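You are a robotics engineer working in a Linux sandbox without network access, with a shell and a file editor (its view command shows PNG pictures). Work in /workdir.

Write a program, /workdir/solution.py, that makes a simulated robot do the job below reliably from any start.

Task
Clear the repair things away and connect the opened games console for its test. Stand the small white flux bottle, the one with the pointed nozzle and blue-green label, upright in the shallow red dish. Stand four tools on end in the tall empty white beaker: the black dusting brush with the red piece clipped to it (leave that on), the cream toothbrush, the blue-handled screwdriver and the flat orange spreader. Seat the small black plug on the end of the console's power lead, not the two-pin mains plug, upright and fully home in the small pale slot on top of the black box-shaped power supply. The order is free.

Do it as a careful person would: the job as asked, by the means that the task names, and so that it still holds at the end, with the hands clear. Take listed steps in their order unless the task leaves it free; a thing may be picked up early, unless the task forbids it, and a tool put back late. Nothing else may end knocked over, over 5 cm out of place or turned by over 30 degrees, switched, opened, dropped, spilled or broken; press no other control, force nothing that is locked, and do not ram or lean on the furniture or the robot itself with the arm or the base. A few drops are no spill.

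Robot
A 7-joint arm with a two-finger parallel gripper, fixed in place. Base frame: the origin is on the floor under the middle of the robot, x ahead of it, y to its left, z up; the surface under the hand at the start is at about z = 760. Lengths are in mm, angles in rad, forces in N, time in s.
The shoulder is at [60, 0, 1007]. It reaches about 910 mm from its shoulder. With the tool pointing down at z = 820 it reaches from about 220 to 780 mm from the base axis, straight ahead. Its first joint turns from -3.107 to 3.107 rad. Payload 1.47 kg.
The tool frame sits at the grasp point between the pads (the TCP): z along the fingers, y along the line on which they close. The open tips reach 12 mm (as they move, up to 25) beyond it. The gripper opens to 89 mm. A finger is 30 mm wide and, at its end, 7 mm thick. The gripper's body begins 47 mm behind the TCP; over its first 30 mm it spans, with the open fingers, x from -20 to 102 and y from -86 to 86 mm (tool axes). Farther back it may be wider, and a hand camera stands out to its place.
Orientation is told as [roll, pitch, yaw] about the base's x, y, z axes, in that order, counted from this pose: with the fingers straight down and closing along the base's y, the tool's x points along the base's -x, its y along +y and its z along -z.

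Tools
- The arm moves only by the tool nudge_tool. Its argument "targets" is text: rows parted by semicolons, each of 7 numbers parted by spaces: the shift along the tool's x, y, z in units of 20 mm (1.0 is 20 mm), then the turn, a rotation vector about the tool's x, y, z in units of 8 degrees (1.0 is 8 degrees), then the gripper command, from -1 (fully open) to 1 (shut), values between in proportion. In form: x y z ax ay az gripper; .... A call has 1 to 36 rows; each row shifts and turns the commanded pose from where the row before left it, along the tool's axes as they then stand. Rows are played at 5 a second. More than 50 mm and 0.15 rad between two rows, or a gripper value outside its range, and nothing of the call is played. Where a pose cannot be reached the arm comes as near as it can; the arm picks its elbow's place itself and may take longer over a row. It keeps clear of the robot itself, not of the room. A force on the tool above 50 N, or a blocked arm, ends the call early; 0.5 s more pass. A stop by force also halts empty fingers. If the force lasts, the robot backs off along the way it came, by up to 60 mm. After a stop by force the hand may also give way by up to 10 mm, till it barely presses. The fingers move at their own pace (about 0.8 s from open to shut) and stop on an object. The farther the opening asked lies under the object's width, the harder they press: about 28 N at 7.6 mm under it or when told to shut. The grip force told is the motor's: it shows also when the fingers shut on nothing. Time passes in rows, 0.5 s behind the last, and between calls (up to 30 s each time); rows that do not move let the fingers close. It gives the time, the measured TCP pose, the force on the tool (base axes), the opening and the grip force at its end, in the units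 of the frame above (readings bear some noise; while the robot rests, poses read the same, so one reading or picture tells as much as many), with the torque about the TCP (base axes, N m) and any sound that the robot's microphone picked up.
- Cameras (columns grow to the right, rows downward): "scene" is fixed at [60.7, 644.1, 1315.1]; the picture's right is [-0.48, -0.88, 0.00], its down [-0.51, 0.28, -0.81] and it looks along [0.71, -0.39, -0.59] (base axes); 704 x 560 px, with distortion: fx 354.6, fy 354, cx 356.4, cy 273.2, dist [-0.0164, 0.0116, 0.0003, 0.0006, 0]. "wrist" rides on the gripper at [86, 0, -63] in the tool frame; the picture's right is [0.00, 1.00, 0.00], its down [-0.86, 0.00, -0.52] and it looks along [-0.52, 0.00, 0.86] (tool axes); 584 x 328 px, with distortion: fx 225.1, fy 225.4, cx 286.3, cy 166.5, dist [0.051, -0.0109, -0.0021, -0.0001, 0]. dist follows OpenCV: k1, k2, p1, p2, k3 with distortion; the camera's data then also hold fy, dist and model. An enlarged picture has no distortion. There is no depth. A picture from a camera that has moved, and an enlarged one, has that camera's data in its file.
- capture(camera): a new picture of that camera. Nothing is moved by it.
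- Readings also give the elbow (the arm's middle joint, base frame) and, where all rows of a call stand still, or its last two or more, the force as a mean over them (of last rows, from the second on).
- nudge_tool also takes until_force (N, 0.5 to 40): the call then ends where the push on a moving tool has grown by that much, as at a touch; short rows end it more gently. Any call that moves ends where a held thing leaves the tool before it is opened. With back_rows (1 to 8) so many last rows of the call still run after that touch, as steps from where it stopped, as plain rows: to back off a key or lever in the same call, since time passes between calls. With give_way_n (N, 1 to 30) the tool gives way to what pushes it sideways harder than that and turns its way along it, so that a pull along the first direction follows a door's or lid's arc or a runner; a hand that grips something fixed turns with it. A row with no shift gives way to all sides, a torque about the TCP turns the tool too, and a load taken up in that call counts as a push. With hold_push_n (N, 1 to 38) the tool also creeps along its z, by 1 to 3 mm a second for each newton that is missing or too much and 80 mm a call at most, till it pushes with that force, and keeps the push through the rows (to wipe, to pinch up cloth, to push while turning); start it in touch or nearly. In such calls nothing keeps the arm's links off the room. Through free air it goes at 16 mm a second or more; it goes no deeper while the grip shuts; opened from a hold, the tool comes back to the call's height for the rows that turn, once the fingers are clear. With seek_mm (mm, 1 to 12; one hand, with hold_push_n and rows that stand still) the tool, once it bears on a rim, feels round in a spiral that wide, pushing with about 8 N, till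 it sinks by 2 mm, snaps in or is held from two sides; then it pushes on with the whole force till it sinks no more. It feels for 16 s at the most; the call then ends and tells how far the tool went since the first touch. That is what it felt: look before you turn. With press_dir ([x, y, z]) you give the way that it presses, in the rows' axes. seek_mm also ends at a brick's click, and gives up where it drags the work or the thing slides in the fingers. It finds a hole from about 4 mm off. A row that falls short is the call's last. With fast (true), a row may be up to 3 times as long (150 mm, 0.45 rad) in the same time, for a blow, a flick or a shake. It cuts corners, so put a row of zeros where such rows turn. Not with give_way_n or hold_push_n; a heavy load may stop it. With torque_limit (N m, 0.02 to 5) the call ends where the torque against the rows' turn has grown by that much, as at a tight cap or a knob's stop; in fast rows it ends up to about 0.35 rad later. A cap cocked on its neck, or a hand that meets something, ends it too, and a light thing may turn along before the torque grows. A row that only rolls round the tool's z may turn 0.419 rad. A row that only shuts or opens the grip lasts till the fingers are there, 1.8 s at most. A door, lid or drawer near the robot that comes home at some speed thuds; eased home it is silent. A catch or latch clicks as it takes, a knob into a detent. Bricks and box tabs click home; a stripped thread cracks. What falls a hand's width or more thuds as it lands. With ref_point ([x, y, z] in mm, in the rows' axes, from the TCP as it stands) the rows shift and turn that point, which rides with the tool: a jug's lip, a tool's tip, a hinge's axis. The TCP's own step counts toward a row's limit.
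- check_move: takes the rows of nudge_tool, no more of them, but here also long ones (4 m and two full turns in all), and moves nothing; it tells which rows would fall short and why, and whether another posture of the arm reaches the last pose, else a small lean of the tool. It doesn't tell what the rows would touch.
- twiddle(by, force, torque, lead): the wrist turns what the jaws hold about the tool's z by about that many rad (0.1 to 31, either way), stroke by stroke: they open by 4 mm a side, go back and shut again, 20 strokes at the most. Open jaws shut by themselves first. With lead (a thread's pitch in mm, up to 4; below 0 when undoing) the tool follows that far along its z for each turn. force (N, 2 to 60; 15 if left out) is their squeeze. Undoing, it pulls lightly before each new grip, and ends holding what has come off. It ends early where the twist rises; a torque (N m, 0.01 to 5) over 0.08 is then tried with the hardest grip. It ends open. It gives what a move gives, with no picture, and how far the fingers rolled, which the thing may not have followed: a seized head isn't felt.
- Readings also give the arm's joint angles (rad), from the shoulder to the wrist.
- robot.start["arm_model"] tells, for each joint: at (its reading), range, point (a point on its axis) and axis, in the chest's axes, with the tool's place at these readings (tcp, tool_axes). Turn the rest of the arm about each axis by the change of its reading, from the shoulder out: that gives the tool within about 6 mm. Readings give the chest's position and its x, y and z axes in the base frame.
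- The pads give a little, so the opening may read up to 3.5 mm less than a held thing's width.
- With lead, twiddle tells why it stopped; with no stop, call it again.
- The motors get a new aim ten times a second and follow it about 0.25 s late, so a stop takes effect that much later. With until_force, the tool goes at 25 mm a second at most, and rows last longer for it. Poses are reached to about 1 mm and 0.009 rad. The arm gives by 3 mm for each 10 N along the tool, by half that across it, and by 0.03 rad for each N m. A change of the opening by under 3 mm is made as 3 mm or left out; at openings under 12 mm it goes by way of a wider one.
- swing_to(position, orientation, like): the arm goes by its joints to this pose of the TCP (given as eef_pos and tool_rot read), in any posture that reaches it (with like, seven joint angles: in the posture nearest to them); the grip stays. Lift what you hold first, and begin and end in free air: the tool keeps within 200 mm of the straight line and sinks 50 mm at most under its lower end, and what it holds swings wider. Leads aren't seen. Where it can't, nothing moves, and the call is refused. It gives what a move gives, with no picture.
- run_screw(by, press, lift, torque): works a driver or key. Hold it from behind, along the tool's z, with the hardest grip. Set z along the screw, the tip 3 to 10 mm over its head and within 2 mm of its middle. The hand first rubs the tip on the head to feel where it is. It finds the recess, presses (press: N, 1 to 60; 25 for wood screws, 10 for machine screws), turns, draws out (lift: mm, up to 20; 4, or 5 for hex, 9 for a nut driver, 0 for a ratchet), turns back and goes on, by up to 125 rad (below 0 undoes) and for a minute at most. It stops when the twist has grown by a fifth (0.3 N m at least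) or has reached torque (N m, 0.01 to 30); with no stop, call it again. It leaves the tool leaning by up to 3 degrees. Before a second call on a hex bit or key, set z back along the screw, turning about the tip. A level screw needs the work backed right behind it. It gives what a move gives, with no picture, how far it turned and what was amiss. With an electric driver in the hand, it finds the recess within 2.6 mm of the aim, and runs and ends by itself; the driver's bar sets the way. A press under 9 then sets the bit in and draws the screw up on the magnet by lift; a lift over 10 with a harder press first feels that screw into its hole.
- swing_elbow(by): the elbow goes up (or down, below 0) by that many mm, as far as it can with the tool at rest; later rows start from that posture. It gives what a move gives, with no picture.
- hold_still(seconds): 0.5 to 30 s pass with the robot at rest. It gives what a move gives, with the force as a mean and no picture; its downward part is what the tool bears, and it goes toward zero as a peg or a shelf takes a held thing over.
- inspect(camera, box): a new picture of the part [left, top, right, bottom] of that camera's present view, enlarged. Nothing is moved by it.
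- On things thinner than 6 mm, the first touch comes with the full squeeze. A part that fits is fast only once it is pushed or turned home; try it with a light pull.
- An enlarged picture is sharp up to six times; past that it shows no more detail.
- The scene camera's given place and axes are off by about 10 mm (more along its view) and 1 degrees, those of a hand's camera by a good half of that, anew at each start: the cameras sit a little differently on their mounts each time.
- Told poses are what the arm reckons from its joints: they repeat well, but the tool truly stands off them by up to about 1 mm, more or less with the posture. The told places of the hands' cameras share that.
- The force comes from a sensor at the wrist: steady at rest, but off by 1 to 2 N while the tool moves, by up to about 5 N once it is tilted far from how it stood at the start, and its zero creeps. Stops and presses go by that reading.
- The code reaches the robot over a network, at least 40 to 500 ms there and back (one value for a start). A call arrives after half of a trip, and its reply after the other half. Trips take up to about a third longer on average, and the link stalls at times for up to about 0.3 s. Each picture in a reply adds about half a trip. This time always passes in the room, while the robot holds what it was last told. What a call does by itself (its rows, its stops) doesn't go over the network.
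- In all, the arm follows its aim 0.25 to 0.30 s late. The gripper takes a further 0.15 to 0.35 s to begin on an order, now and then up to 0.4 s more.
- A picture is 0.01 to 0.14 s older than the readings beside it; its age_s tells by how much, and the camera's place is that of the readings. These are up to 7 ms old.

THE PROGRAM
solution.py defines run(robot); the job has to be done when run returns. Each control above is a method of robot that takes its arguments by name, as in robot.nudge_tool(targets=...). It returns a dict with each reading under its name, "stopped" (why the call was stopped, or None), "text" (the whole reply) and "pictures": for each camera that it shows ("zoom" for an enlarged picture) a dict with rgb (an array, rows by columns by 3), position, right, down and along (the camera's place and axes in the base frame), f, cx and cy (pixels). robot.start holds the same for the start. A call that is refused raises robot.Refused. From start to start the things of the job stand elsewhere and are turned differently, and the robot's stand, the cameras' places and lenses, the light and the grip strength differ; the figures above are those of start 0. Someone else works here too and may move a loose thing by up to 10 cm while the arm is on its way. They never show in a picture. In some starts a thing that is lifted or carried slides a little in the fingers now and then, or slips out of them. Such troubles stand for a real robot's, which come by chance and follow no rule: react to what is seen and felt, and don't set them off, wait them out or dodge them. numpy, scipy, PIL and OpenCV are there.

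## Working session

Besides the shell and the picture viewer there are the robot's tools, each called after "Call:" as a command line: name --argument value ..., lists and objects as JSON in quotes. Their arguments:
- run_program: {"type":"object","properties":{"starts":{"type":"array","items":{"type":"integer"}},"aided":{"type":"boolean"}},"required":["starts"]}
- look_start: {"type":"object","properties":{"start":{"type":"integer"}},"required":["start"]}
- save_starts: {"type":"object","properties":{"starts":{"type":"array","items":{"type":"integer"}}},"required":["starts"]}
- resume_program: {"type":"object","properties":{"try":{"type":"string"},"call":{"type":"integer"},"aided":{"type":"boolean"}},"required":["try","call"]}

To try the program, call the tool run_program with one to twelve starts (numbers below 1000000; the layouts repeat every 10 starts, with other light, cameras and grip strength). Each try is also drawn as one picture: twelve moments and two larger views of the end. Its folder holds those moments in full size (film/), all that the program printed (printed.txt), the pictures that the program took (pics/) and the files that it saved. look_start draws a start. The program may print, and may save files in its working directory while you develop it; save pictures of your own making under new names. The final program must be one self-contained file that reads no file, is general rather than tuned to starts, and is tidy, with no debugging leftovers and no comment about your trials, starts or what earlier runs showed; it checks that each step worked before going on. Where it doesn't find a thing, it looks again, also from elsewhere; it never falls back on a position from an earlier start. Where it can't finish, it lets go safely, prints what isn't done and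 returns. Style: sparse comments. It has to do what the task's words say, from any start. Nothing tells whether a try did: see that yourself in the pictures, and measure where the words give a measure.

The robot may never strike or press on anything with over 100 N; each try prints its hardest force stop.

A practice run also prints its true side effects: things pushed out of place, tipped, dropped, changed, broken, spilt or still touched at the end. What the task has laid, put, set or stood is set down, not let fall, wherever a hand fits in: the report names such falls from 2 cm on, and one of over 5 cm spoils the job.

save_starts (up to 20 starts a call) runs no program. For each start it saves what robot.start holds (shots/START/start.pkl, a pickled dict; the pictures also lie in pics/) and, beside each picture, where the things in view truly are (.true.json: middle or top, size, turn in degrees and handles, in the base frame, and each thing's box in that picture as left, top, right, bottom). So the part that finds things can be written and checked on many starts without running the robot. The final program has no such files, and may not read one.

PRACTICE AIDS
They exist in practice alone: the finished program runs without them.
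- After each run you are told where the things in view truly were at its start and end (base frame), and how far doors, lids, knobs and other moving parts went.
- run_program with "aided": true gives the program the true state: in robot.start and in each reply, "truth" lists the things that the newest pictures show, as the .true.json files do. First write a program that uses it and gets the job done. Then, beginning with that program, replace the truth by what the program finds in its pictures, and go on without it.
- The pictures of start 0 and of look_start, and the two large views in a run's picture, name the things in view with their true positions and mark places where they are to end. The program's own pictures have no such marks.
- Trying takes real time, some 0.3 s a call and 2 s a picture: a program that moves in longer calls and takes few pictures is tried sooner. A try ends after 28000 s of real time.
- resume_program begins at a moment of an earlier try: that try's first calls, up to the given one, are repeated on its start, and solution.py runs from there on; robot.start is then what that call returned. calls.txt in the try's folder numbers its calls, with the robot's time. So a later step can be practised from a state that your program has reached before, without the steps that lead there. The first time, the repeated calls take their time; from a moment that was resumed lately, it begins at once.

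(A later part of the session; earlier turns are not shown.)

```bash
cd /workdir && cat dev/src/00_base.py dev/src/10_view.py
```

```text
"""Stand the repair tools in the beaker and the flux bottle in the dish, and plug the console in.

Lengths are in mm and angles in rad. Places are in the base frame unless a name says otherwise.
"""
from contextlib import contextmanager, suppress
from dataclasses import dataclass, replace
from itertools import combinations, product

import cv2
import numpy as np
from scipy import ndimage
from scipy.optimize import least_squares
from scipy.spatial import cKDTree
from scipy.spatial.transform import Rotation

DEG = np.pi / 180
UP = np.array([0., 0., 1.])
TABLE = 760.
SHOULDER = np.array([60., 0., 1007.])

OPEN = 89.
TOOL_DOWN = np.diag([-1., 1., -1.])
CAMERA = np.array([86., 0., -63.])
CAMERA_AXES = np.array([[0., 1., 0.], [-.8558, 0., -.5174], [-.5174, 0., .8558]]).T


class Trouble(Exception):
    """A step did not work out."""


class Refusal(Trouble):
    """The robot did not take a call, and nothing moved."""


def unit(v):
    return v / np.linalg.norm(v, axis=-1, keepdims=True)


def heading(angle):
    return np.stack([np.cos(angle), np.sin(angle), np.zeros_like(angle, float)], -1)


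def bearing(v):
    return np.arctan2(v[1], v[0])


def wrap(angle):
    return (angle + np.pi) % (2 * np.pi) - np.pi


def apart(a, b):
    return np.hypot(a[0] - b[0], a[1] - b[1])


def at_height(p, z):
    return np.array([p[0], p[1], z], float)


def turn(vector):
    return Rotation.from_rotvec(vector).as_matrix()


def turn_between(a, b):
    axis = np.cross(a, b)
    sine = np.linalg.norm(axis)
    return turn(axis / max(sine, 1e-9) * np.arctan2(sine, a @ b))


def hand(azimuth, tilt=0., roll=0.):
    """Tool axes with the camera on the side `azimuth` and the fingers tilted towards that side."""
    ahead = heading(azimuth)
    x = np.cos(tilt) * ahead + np.sin(tilt) * UP
    z = np.sin(tilt) * ahead - np.cos(tilt) * UP
    return turn(roll * ahead) @ np.stack([x, np.cross(z, x), z], 1)


def tip_reach(gap):
    """How far the finger tips stand beyond the TCP."""
    return np.sqrt(55 ** 2 - (35.5 - (OPEN - gap) / 2) ** 2) - 29.9


# ---------------------------------------------------------------- pictures

WOOD = np.array([.33, .31])


def ramp(x, zero, one):
    return np.clip((x - zero) / (one - zero), 0, 1)


def band(x, low, high, soft):
    return ramp(x, low - soft, low + soft) * ramp(x, high + soft, high - soft)


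# Colour classes over log(red / green), log(green / blue) and log brightness relative to the bench.
COLOURS = {
    'wood': lambda a, b, v: band(a, .21, .47, .03) * band(b - a, -.14, .1, .03) * ramp(v, .75, .55),
    'bench': lambda a, b, v: band(a, .25, .43, .03) * band(b - a, -.1, .04, .03),
    'grey': lambda a, b, v: band(a, -.15, .2, .07) * band(b - a, -.12, .2, .04),
    'pale': lambda a, b, v: band(a, -.1, .21, .05) * band(b - a, -.1, .2, .04) * ramp(v, -.35, .1),
    'straw': lambda a, b, v: band(a, -.05, .21, .04) * ramp(b - a, .11, .22),
    'cream': lambda a, b, v: COLOURS['straw'](a, b, v) * ramp(v, 0, .4),
    'shaded cream': lambda a, b, v: COLOURS['straw'](a, b, v) * ramp(v, -1, -.6),
    'orange': lambda a, b, v: ramp(a, .27, .36) * ramp(b, .4, .52) * ramp(b - a, -.15, 0) * ramp(v, -.4, -.1),
    'sheen': lambda a, b, v: (ramp(a - .45 * b, -.06, -.01) * ramp(b, .2, .3) * ramp(b - a, -.15, 0)
                              * ramp(v, .35, .55)),
    'glossy orange': lambda *tone: np.maximum(COLOURS['orange'](*tone), COLOURS['sheen'](*tone)),
    'red': lambda a, b, v: ramp(a, .2, .4) * ramp(b - a, -.12, -.28),
    'blue': lambda a, b, v: ramp(b, .05, -.2) * ramp(b - a, -.03, -.18),
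    'teal': lambda a, b, v: ramp(a, -.05, -.3) * band(b, -.35, .2, .06),
    'label': lambda *tone: np.maximum(COLOURS['grey'](*tone), COLOURS['teal'](*tone)),
    'white': lambda a, b, v: np.maximum(COLOURS['grey'](a, b, v) * ramp(v, 0, 1), COLOURS['teal'](a, b, v)),
    'black': lambda a, b, v: COLOURS['grey'](a, b, v) * ramp(v, .7, .2),
    'other': lambda *tone: 1 - COLOURS['wood'](*tone),
    'dark': lambda a, b, v: (np.maximum(COLOURS['black'](a, b, v), .6 * COLOURS['other'](a, b, v))
                             * (.3 + .7 * ramp(v, 0, -.75))),
    'light': lambda a, b, v: v,
}


class View:
    """A picture with its camera, and with colours measured against the bench top."""

    def __init__(self, picture, tool_axes, white=None):
        self.rgb = picture['rgb']
        self.focal = np.array([picture['f'], picture.get('fy', picture['f'])])
        self.centre = np.array([picture['cx'], picture['cy']])
        self.dist = np.array(picture.get('dist', np.zeros(5)), float)
        self.told_place = np.array(picture['position'], float)
        self.told_axes = np.array([picture[k] for k in ('right', 'down', 'along')], float).T
        self.mount = tool_axes @ CAMERA_AXES
        self.correct(np.zeros(6))
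        self.clear = np.ones(self.rgb.shape[:2], np.uint8)
        self.maps = {}
        logs = np.log(cv2.GaussianBlur(self.rgb.astype(np.float32), (0, 0), .6) + 2)
        self.tone = np.stack([logs[..., 0] - logs[..., 1], logs[..., 1] - logs[..., 2], logs[..., 1]])
        self.white = self._white_balance(white)
        self.tone -= self.white[:, None, None].astype(np.float32)

    def correct(self, error):
        self.place = self.told_place + self.mount @ error[:3]
        self.axes = turn(self.mount @ error[3:]) @ self.told_axes

    def cover(self, solids):
        """A mask of the picture that is 1 on these convex solids."""
        mask = np.zeros_like(self.clear)
        for corners in solids:
            cv2.fillConvexPoly(mask, cv2.convexHull(np.round(self.project(corners)).astype(np.int32)), 1)
        return mask

    def hide(self, solids):
        self.clear &= 1 - self.cover(solids)
        self.maps = {}

    def _white_balance(self, known):
        tone = self.tone[:, ::3, ::3].reshape(3, -1)
        chroma = WOOD if known is None else WOOD + known[:2]
        for radius in (.14, .1, .06, .06) if known is None else (.06,):
            near = np.hypot(tone[0] - chroma[0], tone[1] - chroma[1]) < radius
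            if near.mean() < .08:
                return np.array([0, 0, np.median(tone[2])]) if known is None else known
            chroma = np.median(tone[:2, near], axis=1)
        return np.append(chroma - WOOD if known is None else known[:2], np.median(tone[2, near]))

    def project(self, points, distort=True):
        local = (points - self.place) @ self.axes
        depth = np.maximum(local[..., 2], 1)
        x, y = local[..., 0] / depth, local[..., 1] / depth
        if distort and self.dist.any():
            k1, k2, p1, p2, k3 = self.dist
            r = np.minimum(x * x + y * y, 3)
            x, y = (x * k + 2 * p1 * x * y + p2 * (r + 2 * x * x),
                    y * k + 2 * p2 * x * y + p1 * (r + 2 * y * y))
        return np.clip(np.stack([x, y], -1) * self.focal + self.centre, -1e4, 1e4)

    def sight(self, pixels):
        """Directions of pixels in the camera's axes."""
        flat = ((np.reshape(pixels, (-1, 1, 2)) - self.centre) / self.focal).astype(float)
        flat = cv2.undistortPoints(flat, np.eye(3), self.dist)[:, 0]
        return unit(np.column_stack([flat, np.ones(len(flat))]))

    def colour(self, name):
        if name not in self.maps:
            self.maps[name] = np.where(self.clear > 0, COLOURS[name](*self.tone), np.nan).astype(np.float32)
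        return self.maps[name]

    def sample(self, name, points):
        """A colour class at these points, NaN where the picture does not show them."""
        pixels = self.project(points).astype(np.float32)
        count = pixels.size // 2
        rows = np.resize(pixels, (-(-count // 500), 500, 2))
        values = cv2.remap(self.colour(name), rows, None, cv2.INTER_LINEAR, borderValue=np.nan)
        return values.ravel()[:count].reshape(pixels.shape[:-1])

    def outline(self, corners, count=48):
        """Points along the silhouette of a convex solid, and the outward directions there."""
        pixels = self.project(corners, distort=False)
        order = cv2.convexHull(pixels.astype(np.float32), returnPoints=False)[:, 0]
        order = np.append(order, order[0])
        lengths = np.linalg.norm(np.diff(pixels[order], axis=0), axis=1) + 1e-6
        places = np.interp((np.arange(count) + .5) / count * lengths.sum(),
                           np.append(0, np.cumsum(lengths)), np.arange(len(order)))
        edge = places.astype(int)
        along = corners[order[edge + 1]] - corners[order[edge]]
        points = corners[order[edge]] + along * (places - edge)[:, None]
        outward = unit(np.cross(along, points - self.place) + 1e-9)
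        return points, outward * np.sign((outward * (points - corners.mean(0))).sum())


def finger_solids(gap, margin):
    tip = tip_reach(gap) + margin
    section = ((-margin, tip), (9 + margin, tip), (-margin, -42), (26 + margin, -32))
    return [np.array([(x, side * (gap / 2 + y), z) for x in (-15 - margin, 15 + margin) for y, z in section])
            for side in (-1, 1)]


def camera_error(views):
    """Shift and turn of the hand camera on its mount, from features that overlapping views share."""
    sift, matcher = cv2.SIFT_create(2500, contrastThreshold=.015), cv2.BFMatcher()
    features, pairs = [], []
    for view in views:
        keys, codes = sift.detectAndCompute(cv2.cvtColor(view.rgb, cv2.COLOR_RGB2GRAY), view.clear)
        if len(keys) > 5:
            features.append((view, view.sight(np.array([key.pt for key in keys]) - .25), codes))
    for (one, rays, codes), (other, other_rays, other_codes) in combinations(features, 2):
        found = matcher.knnMatch(codes, other_codes, 2)
        found = np.array([(m.queryIdx, m.trainIdx) for m, n in found if m.distance < .8 * n.distance])
        if len(found) > 5:
            pairs.append((one, other, rays[found[:, 0]], other_rays[found[:, 1]]))
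    if not pairs:
        raise Trouble('the pictures of the bench have nothing in common')

    def crossings(error):
        for view in views:
            view.correct(error)
        misses, heights = [], []
        for one, other, a, b in pairs:
            a, b, base = a @ one.axes.T, b @ other.axes.T, other.place - one.place
            normal = np.cross(a, b)
            square = (normal ** 2).sum(1) + 1e-9
            misses.append(normal @ base / np.sqrt(square))
            heights.append(one.place[2] + a[:, 2] * (np.cross(base, b) * normal).sum(1) / square - TABLE)
        return np.concatenate(misses), np.concatenate(heights)

    error = np.zeros(6)
    for limit in (20, 8, 3, 2):
        miss, height = crossings(error)
        good = (np.abs(miss) < limit) & (height > -30) & (height < 180)
        level = np.median(height[good & (height < 2 * limit)])
        flat = good & (np.abs(height - level) < limit + 1)

        def residuals(e):
            m, h = crossings(e)
            return np.concatenate([m[good], h[flat] / 2, e[:3] / 5, e[3:] / .01])
        error = least_squares(residuals, error, loss='soft_l1', f_scale=.7, x_scale=[1] * 3 + [.002] * 3).x
    crossings(error)
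    return error
```

```bash
cd /workdir && cat dev/src/20_things.py dev/src/22_bench.py
```

```text
# ---------------------------------------------------------------- things

def box(x0, x1, half_width, z0, z1):
    return np.array(list(product((x0, x1), (-half_width, half_width), (z0, z1))), float)


def drum(*rings, x=0.):
    """An upright round solid from (radius, height) pairs."""
    circle = heading(np.arange(0, 360, 10) * DEG)
    return np.concatenate([circle * radius + [x, 0, z] for radius, z in rings])


def rod(z, *rings):
    """A lying round solid from (x, y, radius) triples."""
    circle = np.roll(heading(np.arange(0, 360, 30) * DEG), 1, axis=1)
    return np.concatenate([circle * radius + [x, y, z] for x, y, radius in rings])


@dataclass(eq=False)
class Shape:
    """Convex parts as (colour, weight, corners), over the bench top; the first is the one searched for."""
    name: str
    parts: list
    round: bool = False
    least: float = .45

    def balls(self):
        """Spheres (x, y, z, radius) that roughly fill it."""
        balls = []
        for _, _, corners in self.parts:
            low, high = corners.min(0), corners.max(0)
            radius = np.sort(high - low)[1] / 2
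            reach = np.maximum((high - low) / 2 - radius, 0)
            count = int(reach.max() / 6) + 2
            balls += [(*((low + high) / 2 + reach * s), radius) for s in np.linspace(-1, 1, count)]
        return np.array(balls)


@dataclass(eq=False)
class Sighting:
    shape: Shape
    place: np.ndarray
    axes: np.ndarray
    score: float = 0.
    tumbled: bool = False

    @property
    def yaw(self):
        return bearing(self.axes[:, 0])

    @property
    def middle(self):
        corners = np.vstack(self.solids())
        return (corners.min(0) + corners.max(0)) / 2

    def point(self, local):
        return self.place + np.asarray(local, float) @ self.axes.T

    def solids(self):
        return [self.point(corners) for _, _, corners in self.shape.parts]

    def balls(self):
        balls = self.shape.balls()
        return np.column_stack([self.point(balls[:, :3]), balls[:, 3]])

    def carried(self, p, axes):
        """From the axes of a tool at this pose into the base frame."""
        return replace(self, place=p + axes @ self.place, axes=axes @ self.axes)

    def held(self, p, axes):
        return replace(self, place=(self.place - p) @ axes, axes=axes.T @ self.axes)


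BEAKER_RADIUS, BEAKER_HEIGHT, BEAKER_FLOOR = 47.5, 130., 4.
DISH_FLOOR = 4.
SUPPLY_HEIGHT, SOCKET = 48., np.array([61.5, 0., 48.])
BARREL_END, BARREL_LENGTH = np.array([0., 0., 2.]), 19.

BEAKER = Shape('beaker', [('grey', 1, drum((43, 0), (BEAKER_RADIUS, BEAKER_HEIGHT)))], True)
DISH = Shape('dish', [('red', 1, drum((31, 0), (40, 11), (43, 19)))], True)
BOTTLE = Shape('flux bottle', [('label', 2, drum((17.5, 0), (17.5, 72), (13, 80), (12, 96))),
                               ('pale', 1, drum((17.5, 62), (17.5, 72), (12, 96), (2.5, 117)))], True)
SPREADER = Shape('spreader', [('glossy orange', 2, box(-62.5, 37.5, 5.3, 0, 8.5)),
                              ('glossy orange', 1, box(37.5, 62.5, 7.5, 0, 1.5))])
SCREWDRIVER = Shape('screwdriver', [('blue', 2, rod(7.5, (-65.5, 0, 5), (-60, 0, 7.5), (8, 0, 7))),
                                    ('other', 1, rod(7.5, (10.5, 0, 2), (65.5, 0, 1.5)))])
TOOTHBRUSH = Shape('toothbrush', [('cream', 2, rod(6, (-28, 0, 4.5), (-10, 0, 7), (65, 0, 7.5), (94, 0, 3.5))),
                                  ('cream', .5, rod(5, (-60, 0, 3.6), (-28, 0, 3.6))),
                                  ('grey', 1, box(-94, -66, 7, 7, 15))])
BRUSH = Shape('brush', [('red', 2, box(-33, -4.5, 33.5, 3, 16)),
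                        ('grey', 1, box(-4.5, 4.5, 38.5, 1, 18)),
                        ('black', .5, rod(9, (5, -1, 7.5), (21, 0, 7.5), (48, 10, 7.5))),
                        ('black', .5, rod(9, (48, 10, 7.5), (98, 20, 4)))])
SUPPLY = Shape('power supply', [('grey', 1, box(-78, 78, 35, 0, SUPPLY_HEIGHT)),
                                ('light', .5, drum((6, SUPPLY_HEIGHT), x=SOCKET[0]))], least=.35)
PLUG = Shape('plug', [('dark', 1, np.vstack([drum((5, 15), (5, 18.6), x=-3), rod(18, (19, 0, 3))]))], least=.42)

ON_ITS_SIDE = Sighting(BOTTLE, np.array([48, 0, 17.5]), turn([0, -np.pi / 2, 0]))
BODY, NECK = ON_ITS_SIDE.solids()
FALLEN_BOTTLE = Shape('flux bottle', [('white', 2, BODY), ('label', 1, BODY), ('pale', 1, NECK), ('light', .5, NECK)],
                      least=.52)


def mean_seen(values, axis, unseen=0.):
    seen = np.isfinite(values)
    count = seen.sum(axis)
    return np.where(count > 0, np.where(seen, values, 0).sum(axis) / np.maximum(count, 1), unseen)


def agreement(sighting, views, moves, pivot, margin):
    """For each small shift and turn: how much more the parts have their colours inside than outside."""
    turns = turn(moves[:, 3:]).transpose(0, 2, 1)
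    total = np.zeros(len(moves))
    for colour, weight, corners in sighting.shape.parts:
        depth = np.sort(np.ptp(corners, axis=0))[:2].max() / 2 * .7
        steps = []
        for view in views:
            points, outward = view.outline(sighting.point(corners))
            pixel = np.linalg.norm(points[0] - view.place) / view.focal[0]
            near = max(margin, pixel)
            offsets = np.array([-min(3 * near, depth), -min(near, depth / 1.5), 1.3 * near, 3 * near])
            probes = (points + offsets[:, None, None] * outward - pivot).reshape(-1, 3)
            values = view.sample(colour, probes @ turns + (pivot + moves[:, :3])[:, None]).reshape(len(moves), 4, -1)
            steps.append((values[:, :2].sum(1) - values[:, 2:].sum(1)) / 2)
        steps = np.hstack(steps)
        total += weight * np.nansum(steps, 1) / np.maximum(np.isfinite(steps).sum(1), 34)
    return total / sum(part[1] for part in sighting.shape.parts)


def refine(sighting, views, steps, shifts=np.eye(3)[:2], turns=(UP,), pivot=(0, 0, 0)):
    """Pattern search along some directions, and about some axes through a point of the thing."""
    size = max(np.abs(corners - pivot).max() for _, _, corners in sighting.shape.parts)
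    freedoms = [(*shift, 0, 0, 0) for shift in shifts]
    freedoms += [(0, 0, 0, *(axis * 1.5 / size)) for axis in turns
                 if not (sighting.shape.round and abs(axis @ sighting.axes[:, 2]) > .9)]
    pattern = np.array(list(product((0, -1, 1), repeat=len(freedoms)))) @ np.array(freedoms, float)
    for step in steps:
        for _ in range(4):
            centre = sighting.point(pivot)
            scores = agreement(sighting, views, pattern * step, centre, step)
            best = scores.argmax()
            shift, rotation = pattern[best, :3] * step, turn(pattern[best, 3:] * step)
            sighting = replace(sighting, place=centre + shift + rotation @ (sighting.place - centre),
                               axes=rotation @ sighting.axes, score=scores[best])
            if best == 0:
                break
    return sighting


def guesses(like, views, low, high, count):
    """The likeliest places and yaws within a patch for a thing that is as high and as tilted as this one."""
    shape, level, tilt = like.shape, like.place[2], turn(-UP * like.yaw) @ like.axes
    colour, corners = shape.parts[0][0], shape.parts[0][2] @ tilt.T
    extent = np.ptp(corners[:, :2], axis=0)
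    cell = np.clip(extent.min() / 4, 2, 6)
    middle = at_height((corners.min(0) + corners.max(0)) / 2, .75 * corners[:, 2].max())
    x, y = np.meshgrid(np.arange(low[0], high[0], cell), np.arange(low[1], high[1], cell), indexing='ij')
    grid = np.stack([x, y, np.full_like(x, level + middle[2])], -1)
    values = np.array([view.sample(colour, grid) for view in views])
    image = (np.nansum(values, 0) / (np.isfinite(values).sum(0) + .5)).astype(np.float32)
    half = int(extent.max() * .6 / cell) + 5
    yaws = np.arange(0, np.pi, 4 if shape.round else min(extent.min() / extent.max(), .25))
    responses = []
    for yaw in yaws:
        inside = np.zeros((2 * half + 1,) * 2, np.uint8)
        flat = ((corners - middle) @ turn(UP * yaw).T)[:, 1::-1] / cell + half
        cv2.fillConvexPoly(inside, cv2.convexHull(np.round(flat).astype(np.int32)), 1)
        around = cv2.dilate(inside, np.ones((9, 9))) - cv2.dilate(inside, np.ones((3, 3)))
        responses.append(cv2.filter2D(image, -1, inside / inside.sum() - around / around.sum()))
    best, which = np.max(responses, 0), np.argmax(responses, 0)
    peaks = np.argwhere((best == ndimage.maximum_filter(best, half)) & (best > .12))
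    peaks = sorted(map(tuple, peaks), key=lambda at: -best[at])[:count]
    return [replace(like, place=at_height(grid[at] - turn(UP * yaw) @ middle, level), axes=turn(UP * yaw) @ tilt)
            for at in peaks for yaw in yaws[which[at]] + np.array([0] if shape.round else [0, np.pi])]


def best_of(starts, views, was=None, within=np.inf):
    """The best sighting that these guesses lead to, or None if there is no good one.

    An earlier sighting is a guess too, and where a thing's ends look alike it tells which way the thing points.
    """
    def merit(seen):
        if was is None:
            return seen.score
        return (apart(seen.place, was.place) < within) * (seen.score + .08 * (seen.axes[:, 0] @ was.axes[:, 0] > .8))

    found = [refine(start, views, (3, 1.5, .8)) for start in (*starts, was) if start is not None]
    if not found:
        return None
    best = max(found, key=merit)
    ends = [best] if best.shape.round else [best, replace(best, axes=turn(UP * np.pi) @ best.axes)]
    best = max((refine(end, views, (3, 1.5, .8, .3)) for end in ends), key=merit)
    least = best.shape.least if was is None else min(best.shape.least, .3 if best.tumbled else Shape.least)
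    return best if min(best.score, merit(best)) > least else None


def find_near(was, view, within):
    return best_of(guesses(was, [view], was.place - within - 70, was.place + within + 70, 5), [view], was, within)


def lying(shape, roll=0., pitch=0., height=0.):
    """A thing that is rolled and pitched, with its lowest corner this high over the bench."""
    seen = Sighting(shape, np.zeros(3), Rotation.from_euler('xy', [roll, pitch]).as_matrix())
    return replace(seen, place=(TABLE + height - np.vstack(seen.solids())[:, 2].min()) * UP)


def settle(seen, views, steps):
    """Refine a sighting in every way that shows. Only the brush shows how it is rolled."""
    turns = (UP, np.cross(UP, heading(seen.yaw)), seen.axes[:, 0])[:3 if seen.shape is BRUSH else 2]
    return refine(replace(seen, tumbled=True), views, steps, np.eye(3), turns, seen.shape.parts[0][2].mean(0))


def tumbles(shape, views, near, reach):
    """The likeliest poses of a thing that has fallen near a place and may lean on other things; best first."""
    rolls = np.arange(0, 360, 90) * DEG if shape is BRUSH else [0]
    pitches = (0, -.3, .3, -.6, .6, *[1.5] * (shape is FALLEN_BOTTLE))
    found = [guess for lie in product(rolls, pitches, (0, 22, SUPPLY_HEIGHT))
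             for guess in guesses(lying(shape, *lie), views, near - reach, near + reach, reach // 60)]
    for improve, keep in ((lambda seen: refine(seen, views, (5,), turns=()), 50),
                          (lambda seen: refine(seen, views, (5, 3), np.eye(3), pivot=shape.parts[0][2].mean(0)), 8),
                          (lambda seen: settle(seen, views, (5, 3, 1.5)), 8)):
        found = sorted(map(improve, found), key=lambda seen: -seen.score)[:keep]
    return found


def level_shifts(guess, reach, step):
    return guess + np.mgrid[-reach:reach:step, -reach:reach:step, :1].reshape(3, -1).T


def peak(centres, scores, least):
    return centres[scores > scores.max() - .03].mean(0) if scores.max() > least else None


def arcs(view, centres, radii, angles):
    """The picture's brightness along level arcs, by radius, centre and angle."""
    return np.array([view.sample('light', centres[:, None] + heading(angles) * radius) for radius in radii])


def ring_centre(view, guess, reach):
    """The middle of the socket's pale ring, or None."""
    centres = level_shifts(guess, reach, .3)
    hole, inner, outer, top = arcs(view, centres, (2.3, 3.5, 5.4, 6.6), np.arange(0, 360, 10) * DEG)
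    edges = [np.nansum(np.tanh(step / .2), 1) / 36 for step in (outer - top, inner - hole)]
    return peak(centres, np.abs(edges[0]) + edges[1], 1.2)


def barrel_centre(view, guess, ahead):
    """The middle of an end of the plug's barrel, which is darker than any shadow, from its edge `ahead`; or None."""
    centres = level_shifts(guess, 9, .3)
    centres = centres[np.abs((centres - guess) @ np.cross(UP, ahead)) < 3.5]
    light = arcs(view, centres, (2, 3.4, 4.8, 5.8), bearing(ahead) + np.arange(-65, 66, 5) * DEG)
    inside = light[:3].max(0)
    darkest = np.percentile(np.nan_to_num(inside), 10)
    edge = np.tanh((light[3] - inside) / .3) * ramp(inside - darkest, .5, .2)
    return peak(centres, np.nan_to_num(edge).mean(1), .2)


def rim_centre(view, guess):
    """The middle of the beaker's rim, which shows as a thin bright line, or None."""
    centres, outward = level_shifts(guess, 16, 1), heading(np.arange(0, 360, 5) * DEG)
    across = 3.5 * unit(np.cross(guess + outward * BEAKER_RADIUS - view.place, np.cross(UP, outward)))
    rim, *sides = (view.sample('light', centres[:, None] + outward * (BEAKER_RADIUS - 1) + side * across)
                   for side in (0, -1, 1))
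    ridge = np.tanh((rim - np.maximum(*sides)) / .08)
    return peak(centres, np.nansum(ridge, 1) / np.maximum(np.isfinite(ridge).sum(1), 25), .3)


# ---------------------------------------------------------------- room on the bench

class Bench:
    """Where the things of the job are, where the hand last touched them, and how high everything else stands."""
    CELL = 8.
    CORNER = np.array([120., -500., TABLE + CELL / 2])
    SIZE = (112, 182, 28)
    LEVELS = (np.arange(SIZE[2]) + 1) * CELL
    LOW_CLUTTER = 90.

    def __init__(self):
        self.things, self.touched = {}, {}
        self.heights = np.zeros(self.SIZE[:2])
        self.inset = np.zeros(self.SIZE[:2])
        self.beaker_top = BEAKER_HEIGHT
        self.field = np.full(self.SIZE, 200.)
        self.hollow = None
        self.contents = np.zeros((0, 3))

    def carve(self, views):
        """Space is free wherever a camera sees the wood through it. Only pale things can be tall."""
        grid = self._grid()
        wood, solid, pale = np.zeros((3, *self.SIZE), np.float32)
        for view in views:
            known = view.cover([corners for seen in self.things.values() for corners in seen.solids()])
            view.maps['bare'] = cv2.erode(np.nan_to_num(view.colour('wood')), np.ones((3, 3)))
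            view.maps['clutter'] = view.colour('other') * (1 - cv2.dilate(known, np.ones((9, 9))))
            wood += view.sample('bare', grid) > .6
            clutter = view.sample('clutter', grid) > .5
            solid += clutter
            pale += clutter & (view.sample('pale', grid) > .5)
        filled = np.cumprod(wood == 0, axis=2) * (solid >= 2)
        filled *= (self.LEVELS <= self.LOW_CLUTTER) | (pale >= .75 * solid)
        heights = (filled * self.LEVELS).max(2) * (self.inset > self.CELL)
        self.heights = np.maximum(ndimage.grey_opening(heights, 2), np.minimum(heights, self.CELL))

    def _grid(self):
        return self.CORNER + np.moveaxis(np.indices(self.SIZE), 0, -1) * self.CELL

    def outline(self, views):
        """The bench top is the hull of the large patches of its wood."""
        level = self._grid()[:, :, 0]
        bare = mean_seen(np.array([view.sample('bench', level) for view in views]), 0) > .45
        patches, _ = ndimage.label(ndimage.binary_opening(bare, np.ones((4, 4))))
        cells = np.argwhere((patches > 0) & (np.bincount(patches.ravel())[patches] > 120))
        top = np.zeros(self.SIZE[:2], np.uint8)
        if len(cells) > 3:
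            cv2.fillConvexPoly(top, cv2.convexHull(cells[:, ::-1].astype(np.int32)), 1)
        self.inset = (ndimage.distance_transform_edt(top) - ndimage.distance_transform_edt(1 - top)) * self.CELL

    def regard(self, but=None, open_beaker=False):
        """Prepare distances to everything but the thing being handled."""
        heights = self.heights.copy()
        self.hollow = self.things[BEAKER].place if open_beaker else None
        for shape, seen in self.things.items():
            if shape is not but and not (shape is BEAKER and open_beaker):
                for corners in seen.solids():
                    cells = np.round((corners - self.CORNER)[:, 1::-1] / self.CELL).astype(np.int32)
                    top = self.beaker_top if shape is BEAKER else corners[:, 2].max() - TABLE
                    part = cv2.fillConvexPoly(np.zeros_like(heights), cv2.convexHull(cells), float(top))
                    heights = np.maximum(heights, part)
        if but in self.things and self.things[but].tumbled:
            heights = self._lowered(heights, self.things[but].balls())
        free = self.LEVELS - self.CELL / 2 > heights[..., None]
        self.field = ndimage.distance_transform_edt(free, self.CELL) - self.CELL / 2

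    def _lowered(self, heights, balls):
        """What a thing lies on must not keep the fingers from it."""
        gaps, nearest = cKDTree(balls[:, :2]).query(self._grid()[:, :, 0, :2])
        lift = np.maximum(balls[:, 2] - balls[:, 3] - TABLE, 0)[nearest] * (gaps < balls[nearest, 3] + 35)
        return np.clip(lift - 10, heights - lift, heights)

    def _lookup(self, values, points):
        cells = np.moveaxis((points - self.CORNER) / self.CELL, -1, 0)
        return ndimage.map_coordinates(values, cells[:values.ndim], order=1, mode='nearest')

    def distance(self, points):
        beyond = np.maximum(points[..., 2] - TABLE - self.SIZE[2] * self.CELL, 0)
        distance = self._lookup(self.field, points) + .8 * beyond
        if self.hollow is not None:
            off = points - self.hollow
            wall = np.hypot(np.hypot(off[..., 0], off[..., 1]) - BEAKER_RADIUS + 1.5,
                            np.maximum(off[..., 2] - BEAKER_HEIGHT + 1.5, 0))
            distance = np.minimum(distance, wall - 1.5)
            near = np.hypot(off[..., 0], off[..., 1]) < BEAKER_RADIUS + 20
            if len(self.contents):
                distance[near] = np.minimum(distance[near], cKDTree(self.contents).query(off[near])[0] + 1)
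        return distance

    def from_edge(self, points):
        """How far inside the bench top's edge these points lie."""
        return self._lookup(self.inset, points)
```

```bash
cd /workdir && cat dev/src/24_arm.py dev/src/28_plans.py
```

```text
# ---------------------------------------------------------------- arm

class Chain:
    """Kinematics of the arm for many postures at once, from the model that the robot tells."""

    def __init__(self, start):
        model, chest = start['arm_model'], np.array(start['chest axes'], float)
        self.at = np.array(model['at'])
        self.low, self.high = np.array(model['range']).T + [[.07], [-.07]]
        self.low[3] = .45
        self.points = np.array(model['point']) @ chest + start['chest position']
        self.axes = unit(np.array(model['axis']) @ chest)
        self.tcp = np.array(model['tcp']) @ chest + start['chest position']
        self.tool = Rotation.from_matrix((np.array(model['tool_axes']) @ chest).T).as_matrix()

    def forward(self, q):
        """TCP, tool axes, and a point on each joint's axis with its direction."""
        q = np.atleast_2d(q) - self.at
        rot, shift = np.tile(np.eye(3), (len(q), 1, 1)), np.zeros((len(q), 3))
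        points, axes = np.empty((2, len(q), 7, 3))
        for j in range(7):
            points[:, j], axes[:, j] = rot @ self.points[j] + shift, rot @ self.axes[j]
            cross, angle = np.cross(np.eye(3), self.axes[j]), q[:, j, None, None]
            rot = rot @ (np.eye(3) + np.sin(angle) * cross + (1 - np.cos(angle)) * (cross @ cross))
            shift = points[:, j] - rot @ self.points[j]
        return rot @ self.tcp + shift, rot @ self.tool, points, axes

    def seed(self, p, axes, flipped):
        """Rough elbow-up postures, with the wrist bent one way or the other."""
        wrist = p - 247 * axes[:, :, 2] - SHOULDER
        radius = np.hypot(wrist[:, 0], wrist[:, 1])
        q = np.zeros((len(p), 7))
        q[:, 0] = np.arctan2(wrist[:, 1], wrist[:, 0])
        q[:, 1] = np.interp(radius, [150, 400, 600, 720], [-.6, .1, .7, 1.2]) - wrist[:, 2] / 900
        q[:, 3] = np.interp(radius, [150, 400, 600, 720], [2.6, 1.8, 1.2, .6])
        q[:, 5] = np.pi / 2
        _, tool, _, joint_axes = self.forward(q)
        across, forearm, fingers = tool[:, :, 2], joint_axes[:, 4], axes[:, :, 2]
        q[:, 4] = np.arctan2((np.cross(across, fingers) * forearm).sum(1), (across * fingers).sum(1))
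        q[:, 5] = np.arccos(np.clip((forearm * fingers).sum(1), -1, 1))
        if flipped:
            q[:, 4], q[:, 5] = wrap(q[:, 4] + np.pi), -q[:, 5]
        rest = self.forward(q)[1].transpose(0, 2, 1) @ axes
        q[:, 6] = np.arctan2(rest[:, 1, 0] - rest[:, 0, 1], rest[:, 0, 0] + rest[:, 1, 1])
        return np.clip(q, self.low, self.high)

    def solve(self, p, axes, q, rounds=28):
        """Postures near q for these poses, as near as they can be reached, and whether they are."""
        for i in range(rounds):
            tcp, tool, points, joint_axes = self.forward(q)
            twist = Rotation.from_matrix(axes @ tool.transpose(0, 2, 1)).as_rotvec()
            error = np.hstack([(p - tcp) / 300, twist])
            jacobian = np.concatenate([np.cross(joint_axes, tcp[:, None] - points) / 300, joint_axes], 2)
            pull = -q * [0, 0, .3, 0, 0, 0, 0] * (i < rounds - 8)
            left = error - np.einsum('nji,nj->ni', jacobian, pull)
            damping = (5e-4 + .1 * (error ** 2).sum(1))[:, None, None] * np.eye(6)
            weights = np.linalg.solve(jacobian.transpose(0, 2, 1) @ jacobian + damping, left[..., None])
            step = pull + (jacobian @ weights)[..., 0]
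            q = np.clip(q + step / np.maximum(1, np.abs(step).max(1) / .35)[:, None], self.low, self.high)
        return q, np.abs(error).max(1) < .004


HOPELESS = 12.
HAND_BALLS = np.array([(0, -25, -72, 27), (0, 25, -72, 27), (0, -20, -115, 36), (0, 20, -115, 36),
                       (0, 0, -160, 48), (0, 0, -205, 48), (0, 0, -247, 50), (-50, 0, -105, 27),
                       (86, -9, -63, 24), (86, 9, -63, 24), (58, 0, -100, 20)], float)


def finger_balls(gap):
    tip = tip_reach(gap)
    profile = ((11, 3.5, tip - 4, 4), (9, 5, tip - 13, 6), (7, 8, tip - 24, 8), (4, 12, tip - 42, 12), (0, 22, -45, 19))
    return np.array([(front * x, side * (gap / 2 + y), z, radius)
                     for x, y, z, radius in profile for front in (-1, 1) for side in (-1, 1)])


def to_segment(points, a, b):
    share = np.clip(((points - a) * (b - a)).sum(-1) / ((b - a) ** 2).sum(-1), 0, 1)
    return np.linalg.norm(points - a - share[..., None] * (b - a), axis=-1)


def placed(balls, p, axes):
    return p[:, None] + balls[:, :3] @ axes.transpose(0, 2, 1), balls[:, 3]


def tightness(room):
    return (9 * ramp(room, 24, -76)) ** 2


@dataclass(eq=False)
class Option:
    """A pose of the tool, and the offsets from it through which the tool comes there in straight lines."""
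    p: np.ndarray
    axes: np.ndarray
    way: tuple = ()
    cost: float = 0.
    note: object = None
    posture: np.ndarray = None


class Arm:
    def __init__(self, robot, bench):
        self.robot, self.bench = robot, bench
        self.chain = Chain(robot.start)
        self.lens = robot.start['pictures']['wrist']
        self.mount_error, self.white = np.zeros(6), None
        self.opening = OPEN
        self.load = self.grip = None
        self._read(robot.start)

    def _read(self, reply):
        if 'eef_pos' in reply:
            self.p = np.array(reply['eef_pos'], float)
            self.axes = Rotation.from_euler('xyz', reply['tool_rot']).as_matrix() @ TOOL_DOWN
            self.q = np.array(reply['joint angles'], float)
            self.gap = reply['finger_gap']
            self.force = np.array(reply['wrist_force'], float)

    def call(self, control, **arguments):
        try:
            reply = getattr(self.robot, control)(**arguments)
        except self.robot.Refused as refusal:
            raise Refusal(f'the robot refused {control}: {refusal}') from None
        self._read(reply)
        if self.load is not None:
            name = self.load.shape.name
            self.bench.touched[name] = self.carried().middle
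            if self.gap < self.grip.width / 3 or 'left the tool' in str(reply.get('stopped')):
                self.load = None
                raise Trouble(f'the {name} slipped out of the fingers')
        return reply

    def carried(self):
        return self.load.carried(self.p, self.axes)

    def _targets(self, rows):
        command = np.clip(1 - 2 * self.opening / OPEN, -1, 1)
        return '; '.join(' '.join(f'{value:.4f}' for value in (*row, command)) for row in rows)

    def _line(self, start, start_axes, p, axes, step):
        twist = Rotation.from_matrix(start_axes.T @ axes).as_rotvec()
        count = np.ceil(max(np.linalg.norm(p - start) / step, np.linalg.norm(twist) / .14))
        count = int(np.clip(count, 1, 36))
        return [(*((p - start) @ start_axes @ turn(twist * i / count) / count / 20), *(twist / count / (8 * DEG)))
                for i in range(count)]

    def can_reach(self, option):
        rows, start, start_axes = [], self.p, self.axes
        for offset in (*option.way[1:], 0):
            rows += self._line(start, start_axes, option.p + offset, option.axes, 25)
            start, start_axes = option.p + offset, option.axes
        return not self.call('check_move', targets=self._targets(rows)).get('would fall short')

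    def move(self, p, axes=None, step=25., force=None):
        """Go in a straight line, with `force` only as far as a touch."""
        rows = self._line(self.p, self.axes, p, self.axes if axes is None else axes, step)
        reply = self.call('nudge_tool', targets=self._targets(rows), **({'until_force': force} if force else {}))
        if reply['stopped'] and not force:
            raise Trouble(f'a move was stopped: {reply["stopped"]}')
        return reply

    def set_fingers(self, opening):
        self.opening = opening
        self.call('nudge_tool', targets=self._targets(np.zeros((2, 6))))

    def swing(self, q):
        p, axes = (value[0] for value in self.chain.forward(q)[:2])
        angles = Rotation.from_matrix(axes @ TOOL_DOWN).as_euler('xyz')
        reply = self.call('swing_to', position=p.tolist(), orientation=angles.tolist(), like=q.tolist())
        if reply['stopped']:
            raise Trouble(f'a swing was stopped: {reply["stopped"]}')

    def look(self, at=None, span=None):
        """A picture from the hand, enlarged to `span` mm around a place if a span is given."""
        if span is None:
            picture = self.call('capture', camera='wrist')['pictures']['wrist']
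        else:
            local = (at - self.p - self.axes @ CAMERA) @ self.axes @ CAMERA_AXES - self.mount_error[:3]
            size = np.array(self.lens['rgb'].shape[1::-1])
            half = size / 2 * np.clip(span / local[2] * self.lens['f'] / size[1], 1 / 6, 1)
            middle = local[:2] / local[2] * self.lens['f'] + [self.lens['cx'], self.lens['cy']]
            middle = np.clip(middle, half, size - half)
            frame = [int(value) for value in (*(middle - half), *(middle + half))]
            picture = self.call('inspect', camera='wrist', box=frame)['pictures']['zoom']
        view = View(picture, self.axes, self.white)
        view.correct(self.mount_error)
        fingers = finger_solids(self.gap, margin=4 if self.white is None else 1)
        view.hide([self.p + corners @ self.axes.T for corners in fingers])
        return view

    def _fine_balls(self, gap):
        return finger_balls(gap) if self.load is None else np.vstack([finger_balls(gap), self.load.balls()])

    def _beside(self, centres, radii):
        return (np.minimum(self.bench.distance(centres), centres[..., 2] - TABLE) - radii).min(1)

    def hand_room(self, p, axes, gap):
        """Least distance of the hand from anything. Fingers and load need less, so theirs counts threefold."""
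        centres, radii = placed(self._fine_balls(gap), p, axes)
        return np.minimum(3 * (self.bench.distance(centres) - radii).min(1), self._beside(*placed(HAND_BALLS, p, axes)))

    def arm_room(self, q, gap):
        """Least distance of the forearm from anything, and of the hand from the arm."""
        p, axes, joints, joint_axes = self.chain.forward(q)
        forearm = joints[:, 4, None] - joint_axes[:, 4, None] * np.array([0., 60, 130, 200, 270, 340])[:, None]
        centres, radii = placed(np.vstack([HAND_BALLS, self._fine_balls(gap)]), p, axes)
        own = np.minimum(to_segment(centres, at_height(SHOULDER, TABLE - 50), SHOULDER),
                         to_segment(centres, SHOULDER, joints[:, 3, None])) - 85
        return np.minimum((own - radii).min(1), self._beside(forearm, np.array([70, 75, 60, 55, 55, 60])))

    def _postures(self, points, axes, flipped, gap):
        """The first posture of each way through these points, and how awkward the way is."""
        q, reached = self.chain.solve(points[-1], axes, self.chain.seed(points[-1], axes, flipped))
        path = [q]
        for p in points[-2::-1]:
            q, fine = self.chain.solve(p, axes, q, 16)
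            reached &= fine
            path += list(np.linspace(path[-1], q, 4)[1:])
        path = np.array(path)
        room = self.arm_room(path.reshape(-1, 7), gap).reshape(len(path), -1).min(0)
        slack = np.minimum(path - self.chain.low, self.chain.high - path).min((0, 2))
        cost = (tightness(room) + 1.5 * ramp(slack, .25, 0) + ramp(path[..., 1].min(0), -.8, -1.2)
                + 12 * ramp(np.ptp(path, axis=0).max(1), .6, 1.8) ** 2 + 1.5 * ramp(np.abs(q[:, 4]), 1.9, 3)
                + .08 * np.abs(q - self.q).max(1))
        return q, np.where(reached, cost, np.inf)

    def rank(self, options, gap=None, batch=250):
        """The options that can be reached, with the cost of tight room and awkward postures added; best first."""
        if not options:
            return []
        gap = gap or self.gap
        axes = np.array([option.axes for option in options])
        points = np.array([[option.p + offset for offset in (*option.way, 0)] for option in options]).swapaxes(0, 1)
        samples = [points[0], *(p for a, b in zip(points, points[1:]) for p in np.linspace(a, b, 5)[1:])]
        costs = tightness(np.min([self.hand_room(p, axes, gap) for p in samples], 0)) + [o.cost for o in options]
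        order, ranked = np.argsort(costs), []
        for some in np.split(order, range(batch, len(order), batch)):
            if costs[some[0]] > min([HOPELESS] + [option.cost + .3 for option in ranked]):
                break
            for flipped in (False, True):
                postures, extra = self._postures(points[:, some], axes[some], flipped, gap)
                ranked += [replace(options[i], cost=cost, posture=q)
                           for i, q, cost in zip(some, postures, costs[some] + extra) if cost < HOPELESS]
        return sorted(ranked, key=lambda option: option.cost)

    def _route(self, goal, lift, straight):
        """Postures from here to the goal: up, across and down again."""
        (here, there), _, _, _ = self.chain.forward(np.array([self.q, goal]))
        count = int(np.ceil(max(np.abs(goal - self.q)[:6].max() / .8, abs(goal[6] - self.q[6]) / 1.6, .1)))
        q = np.linspace(self.q, goal, count + 1)
        p, axes, _, _ = self.chain.forward(q)
        line = np.linspace(here, there, count + 1)
        p = line if straight else np.column_stack([p[:, :2], line[:, 2]])
        if lift is not None:
            p[:, 2] = max(here[2], there[2]) + lift
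        stops = [self.q]
        for stop in [*self.chain.solve(p, axes, q, 8)[0], goal]:
            if np.abs(stop - stops[-1]).max() > .03:
                stops.append(stop)
        return np.array(stops if len(stops) > 1 else [self.q, goal])

    def _route_cost(self, stops):
        path = np.vstack([np.linspace(a, b, 14) for a, b in zip(stops, stops[1:])])
        p, axes, _, _ = self.chain.forward(path)
        room = np.min([self._beside(*placed(self._fine_balls(self.gap), p, axes)), self.hand_room(p, axes, self.gap),
                       self.arm_room(path, self.gap)], 0)
        wanted = np.minimum(*(np.linalg.norm(p - p[i], axis=1) / 5 + room[i] for i in (0, -1)))
        cost = np.maximum(np.minimum(wanted, 45) - 5 - room, 0).max() + len(stops)
        if self.load is not None:
            cost += np.maximum(50 - self.bench.from_edge(p + axes @ self.load.place), 0).max() / 8
        return cost

    def travel(self, goal):
        """Swing to a posture by the lowest route that has room, keeping a load over the bench."""
        refused = []
        for _ in range(4):
            routes = [(self._route(goal, lift, straight), (lift or 0) / 25)
                      for lift, straight in product((None, 0, 50, 100, 160), (True, False))]
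            costs = [self._route_cost(stops) + extra
                     + 12 * sum(np.abs(stops[1] - stop).max() < .08 for stop in refused) for stops, extra in routes]
            for stop in routes[np.argmin(costs)][0][1:]:
                try:
                    self.swing(stop)
                except Refusal:
                    refused.append(stop)
                    break
            else:
                return
        raise Refusal('the arm found no way')

    def approach(self, ranked):
        """Go to the start of the way of the best option from which the robot can go on."""
        failed = []
        for option in ranked:
            if len(failed) < 4 and all(np.abs(option.posture - posture).max() > .3 for posture in failed):
                with suppress(Refusal):
                    self.travel(option.posture)
                    if not option.way or self.can_reach(option):
                        return option
                failed.append(option.posture)
        raise Trouble('there is no clear way for the hand')


# ---------------------------------------------------------------- grips and goals

@dataclass(eq=False)
class Grip:
    """Where the low corner of the finger tips goes on a thing, and which way along it the fingers lean.

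    Angles are in degrees, the preferred one first. `foot` is the end that the thing is stood on. `face` is how far
    the hand is rolled about the part it takes, and `bend` how far that part is bent from the thing's length.
    """
    point: tuple
    width: float
    foot: tuple = None
    direction: float = 0.
    opening: float = 48.
    tilts: tuple = (45, 52, 38, 60, 30)
    skews: tuple = (0, -10, 10, -20, 20, -30, 30, -42, 42)
    rolls: tuple = (0,)
    face: float = 0.
    bend: float = 0.
    cost: float = 0.

    @property
    def corner(self):
        return np.array([-15, 0, tip_reach(self.width)])

    def hand(self, tilt, skew=0, roll=0):
        """The tool's axes in those of the thing."""
        part = turn(UP * self.bend * DEG) @ turn([self.face * DEG, 0, 0])
        return part @ hand((self.direction + skew) * DEG, tilt * DEG, roll * DEG)


def middle_grips(width, *places, **more):
    return [Grip((x - 12 * np.cos(direction * DEG), 0, 1.5), width, direction=direction, opening=max(48, 2 * width),
                 tilts=(10, 25, 0, 35, 45), cost=abs(x - places[0]) / 40, **more)
            for x in places for direction in (0, 180)]


def all_round(grips, height, step):
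    """These grips from faces that lie `step` degrees apart, round a part whose axis is this high."""
    return [replace(grip, face=face, point=height * UP + turn(UP * grip.bend * DEG)
                    @ turn([face * DEG, 0, 0]) @ (grip.point - height * UP))
            for face in range(0, 360, step) for grip in grips]


GRIPS = {
    SPREADER: [Grip((-50, 0, 1.5), 10.5, (62.5, 0, 1)), Grip((28, 0, 1.5), 10.5, (-62.5, 0, 4), 180, cost=2.5)],
    SCREWDRIVER: [Grip((-53, 0, 1.5), 15, (65.5, 0, 7.5))],
    TOOTHBRUSH: [Grip((-80, 0, 1.5), 14, (94, 0, 6)), Grip((66, 0, 1.5), 14, (-94, 0, 9), 180, cost=2.5)],
    BRUSH: all_round([Grip((-37, 0, 2), 67.5, (98, 0, 9.5), opening=81, tilts=(30, 36, 24, 42), skews=(0, -4, 4))],
                     9.5, 180),
    BOTTLE: [Grip((0, 0, 38), 33, opening=70, tilts=(38, 46, 54), skews=tuple(range(0, 360, 15)))],
    FALLEN_BOTTLE: all_round([Grip((x, 0, 3), width, opening=70, tilts=(55, 62, 48, 40), skews=(0, -8, 8, -16, 16),
                                   cost=cost) for x, width, cost in ((-14, 33, 0), (-50, 25, 3))], 17.5, 20),
    PLUG: [Grip((24, 0, 6), 11, direction=180, opening=32, tilts=(0,), skews=(0, -10, 10),
                rolls=(0, -5, 5, -9, 9, -13, 13, -18, 18))],
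}
TURNING_GRIPS = {
    SPREADER: middle_grips(10.5, -10, -35, 15),
    SCREWDRIVER: middle_grips(15, -25, -45, -8),
    TOOTHBRUSH: middle_grips(14, 15, 45),
    BRUSH: all_round(middle_grips(15, 55, 68, skews=(0, -8, 8, -16, 16), bend=11), 9, 30),
    FALLEN_BOTTLE: middle_grips(33, 10),
}
SPARE_DEPTH = 7.


def grasp(seen, grip, tilt, skew, roll):
    """On a tumbled thing, whose height and roll are less sure, the fingers go deeper and more nearly level."""
    axes = seen.axes @ grip.hand(tilt, skew, roll)
    levelled = seen.tumbled * np.clip(np.arcsin(axes[2, 1]), -.3, .3)
    axes = turn(levelled * unit(np.cross(UP, axes[:, 1]))) @ axes
    point, slope = seen.point(grip.point) + seen.tumbled * SPARE_DEPTH * axes[:, 2], abs(axes[2, 1])
    point[2] = max(point[2], TABLE + 1.5 + slope * (grip.opening / 2 + 7))
    cost = (grip.cost + abs(tilt - grip.tilts[0]) / 15 + (slope / .207) ** 2 + abs(levelled)
            + (not seen.shape.round) * (skew / 22) ** 2)
    return Option(point - axes @ grip.corner, axes, (60 * (UP - axes[:, 2]),), cost, (seen, grip, tilt, skew, roll))


def grasps(seen, grips):
    return [grasp(seen, grip, *angles) for grip in grips if (seen.axes @ grip.hand(grip.tilts[0]))[2, 2] < -.2
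            for angles in product(grip.tilts, grip.skews, grip.rolls)]


def gripped(shape, grip, tilt):
    """A thing in the axes of the tool, once the pads have squared it up."""
    axes = grip.hand(tilt).T
    return Sighting(shape, grip.corner - axes @ grip.point, axes)


@dataclass(eq=False)
class Goal:
    """A pose for the load relative to what takes it, the way in to it, and the height left under it."""
    place: np.ndarray
    axes: np.ndarray
    entry: np.ndarray
    cost: float = 0.
    drop: float = 0.
    side: float = 0.

    def option(self, load, origin):
        axes = self.axes @ load.axes.T
        return Option(origin + self.place - axes @ load.place, axes, (self.entry,), self.cost, self)


def leaning(grip, foot, top, spin, drop, cost, side, straight_down=False):
    """A tool on its end in the beaker, from `foot` on the floor to `top` at the rim, held from the side `spin`."""
    along = unit(top - foot + (BEAKER_HEIGHT - BEAKER_FLOOR) * UP)
    axes = turn_between(UP, along) @ hand(spin, -np.pi / 2) @ grip.hand(0).T
    place = foot + BEAKER_FLOOR * UP + drop * along - axes @ grip.foot
    return Goal(place, axes, (158 - drop) * (UP if straight_down else along), cost + (drop / 16) ** 2, drop, side)


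AROUND = np.arange(0, 360, 15) * DEG


def beaker_goals(shape, grip, side):
    """The short tools lean to one side, the brush takes the middle and the toothbrush what is left.

    A tool that sags in the fingers points away from the hand, so it gets room on that side.
    """
    goals = []
    if shape is BRUSH:
        for spin, lean, across, shift, drop in product(AROUND, (11, 3, 19), (0, 9), (2, -3), (15, 19, 25)):
            cost = abs(lean - 11) / 20 + abs(shift - 2) / 7 + across / 15
            foot, top = turn(UP * spin) @ [shift + lean, across, 0], shift * heading(spin)
            goals.append(leaning(grip, foot, top, spin, drop, cost, spin + np.pi, straight_down=True))
    elif shape is TOOTHBRUSH:
        for way, spin, (foot, top) in product(AROUND, AROUND[::2], ((16, 28), (24, 30), (8, 20))):
            cost = abs(top - foot - 12) / 20 + 2 * ramp(apart(top * heading(way), 22 * heading(spin)), 28, 46)
            goals.append(leaning(grip, foot * heading(way), top * heading(way), spin, 0, cost, side))
    else:
        for way, half, swerve, (foot, top), drop in product(AROUND, (-1, 1), (0, -.4, .4, -.8, .8),
                                                            ((4, 22), (-4, 16)), (0, 7, 15)):
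            cost = 3 * np.sin(way - side) ** 2 + .5 * np.sin((way - side) / 2) ** 2 + abs(swerve) + (4 - foot) / 10
            ends = np.array([[foot, 11 * half, 0], [top, 14 * half, 0]]) @ turn(UP * way).T
            goals.append(leaning(grip, *ends, way + .3 * half + np.pi + swerve, drop, cost, way))
    return goals


def crowding(goal, balls, others):
    """How much a tool on its way to a goal presses on those already there. Low down they give way easily."""
    centres = goal.place + balls[:, :3] @ goal.axes.T + np.array([0, .15, .3])[:, None, None] * goal.entry
    room = np.minimum(others.query(centres, distance_upper_bound=20)[0], 20) - balls[:, 3]
    return np.where(centres[..., 2] > 100, 9 * ramp(room, 8, -4) ** 2, 2 * ramp(room, 2, -8)).max()


def dish_goals():
    return [Goal(DISH_FLOOR * UP, turn(UP * spin), 60 * UP) for spin in AROUND]
```

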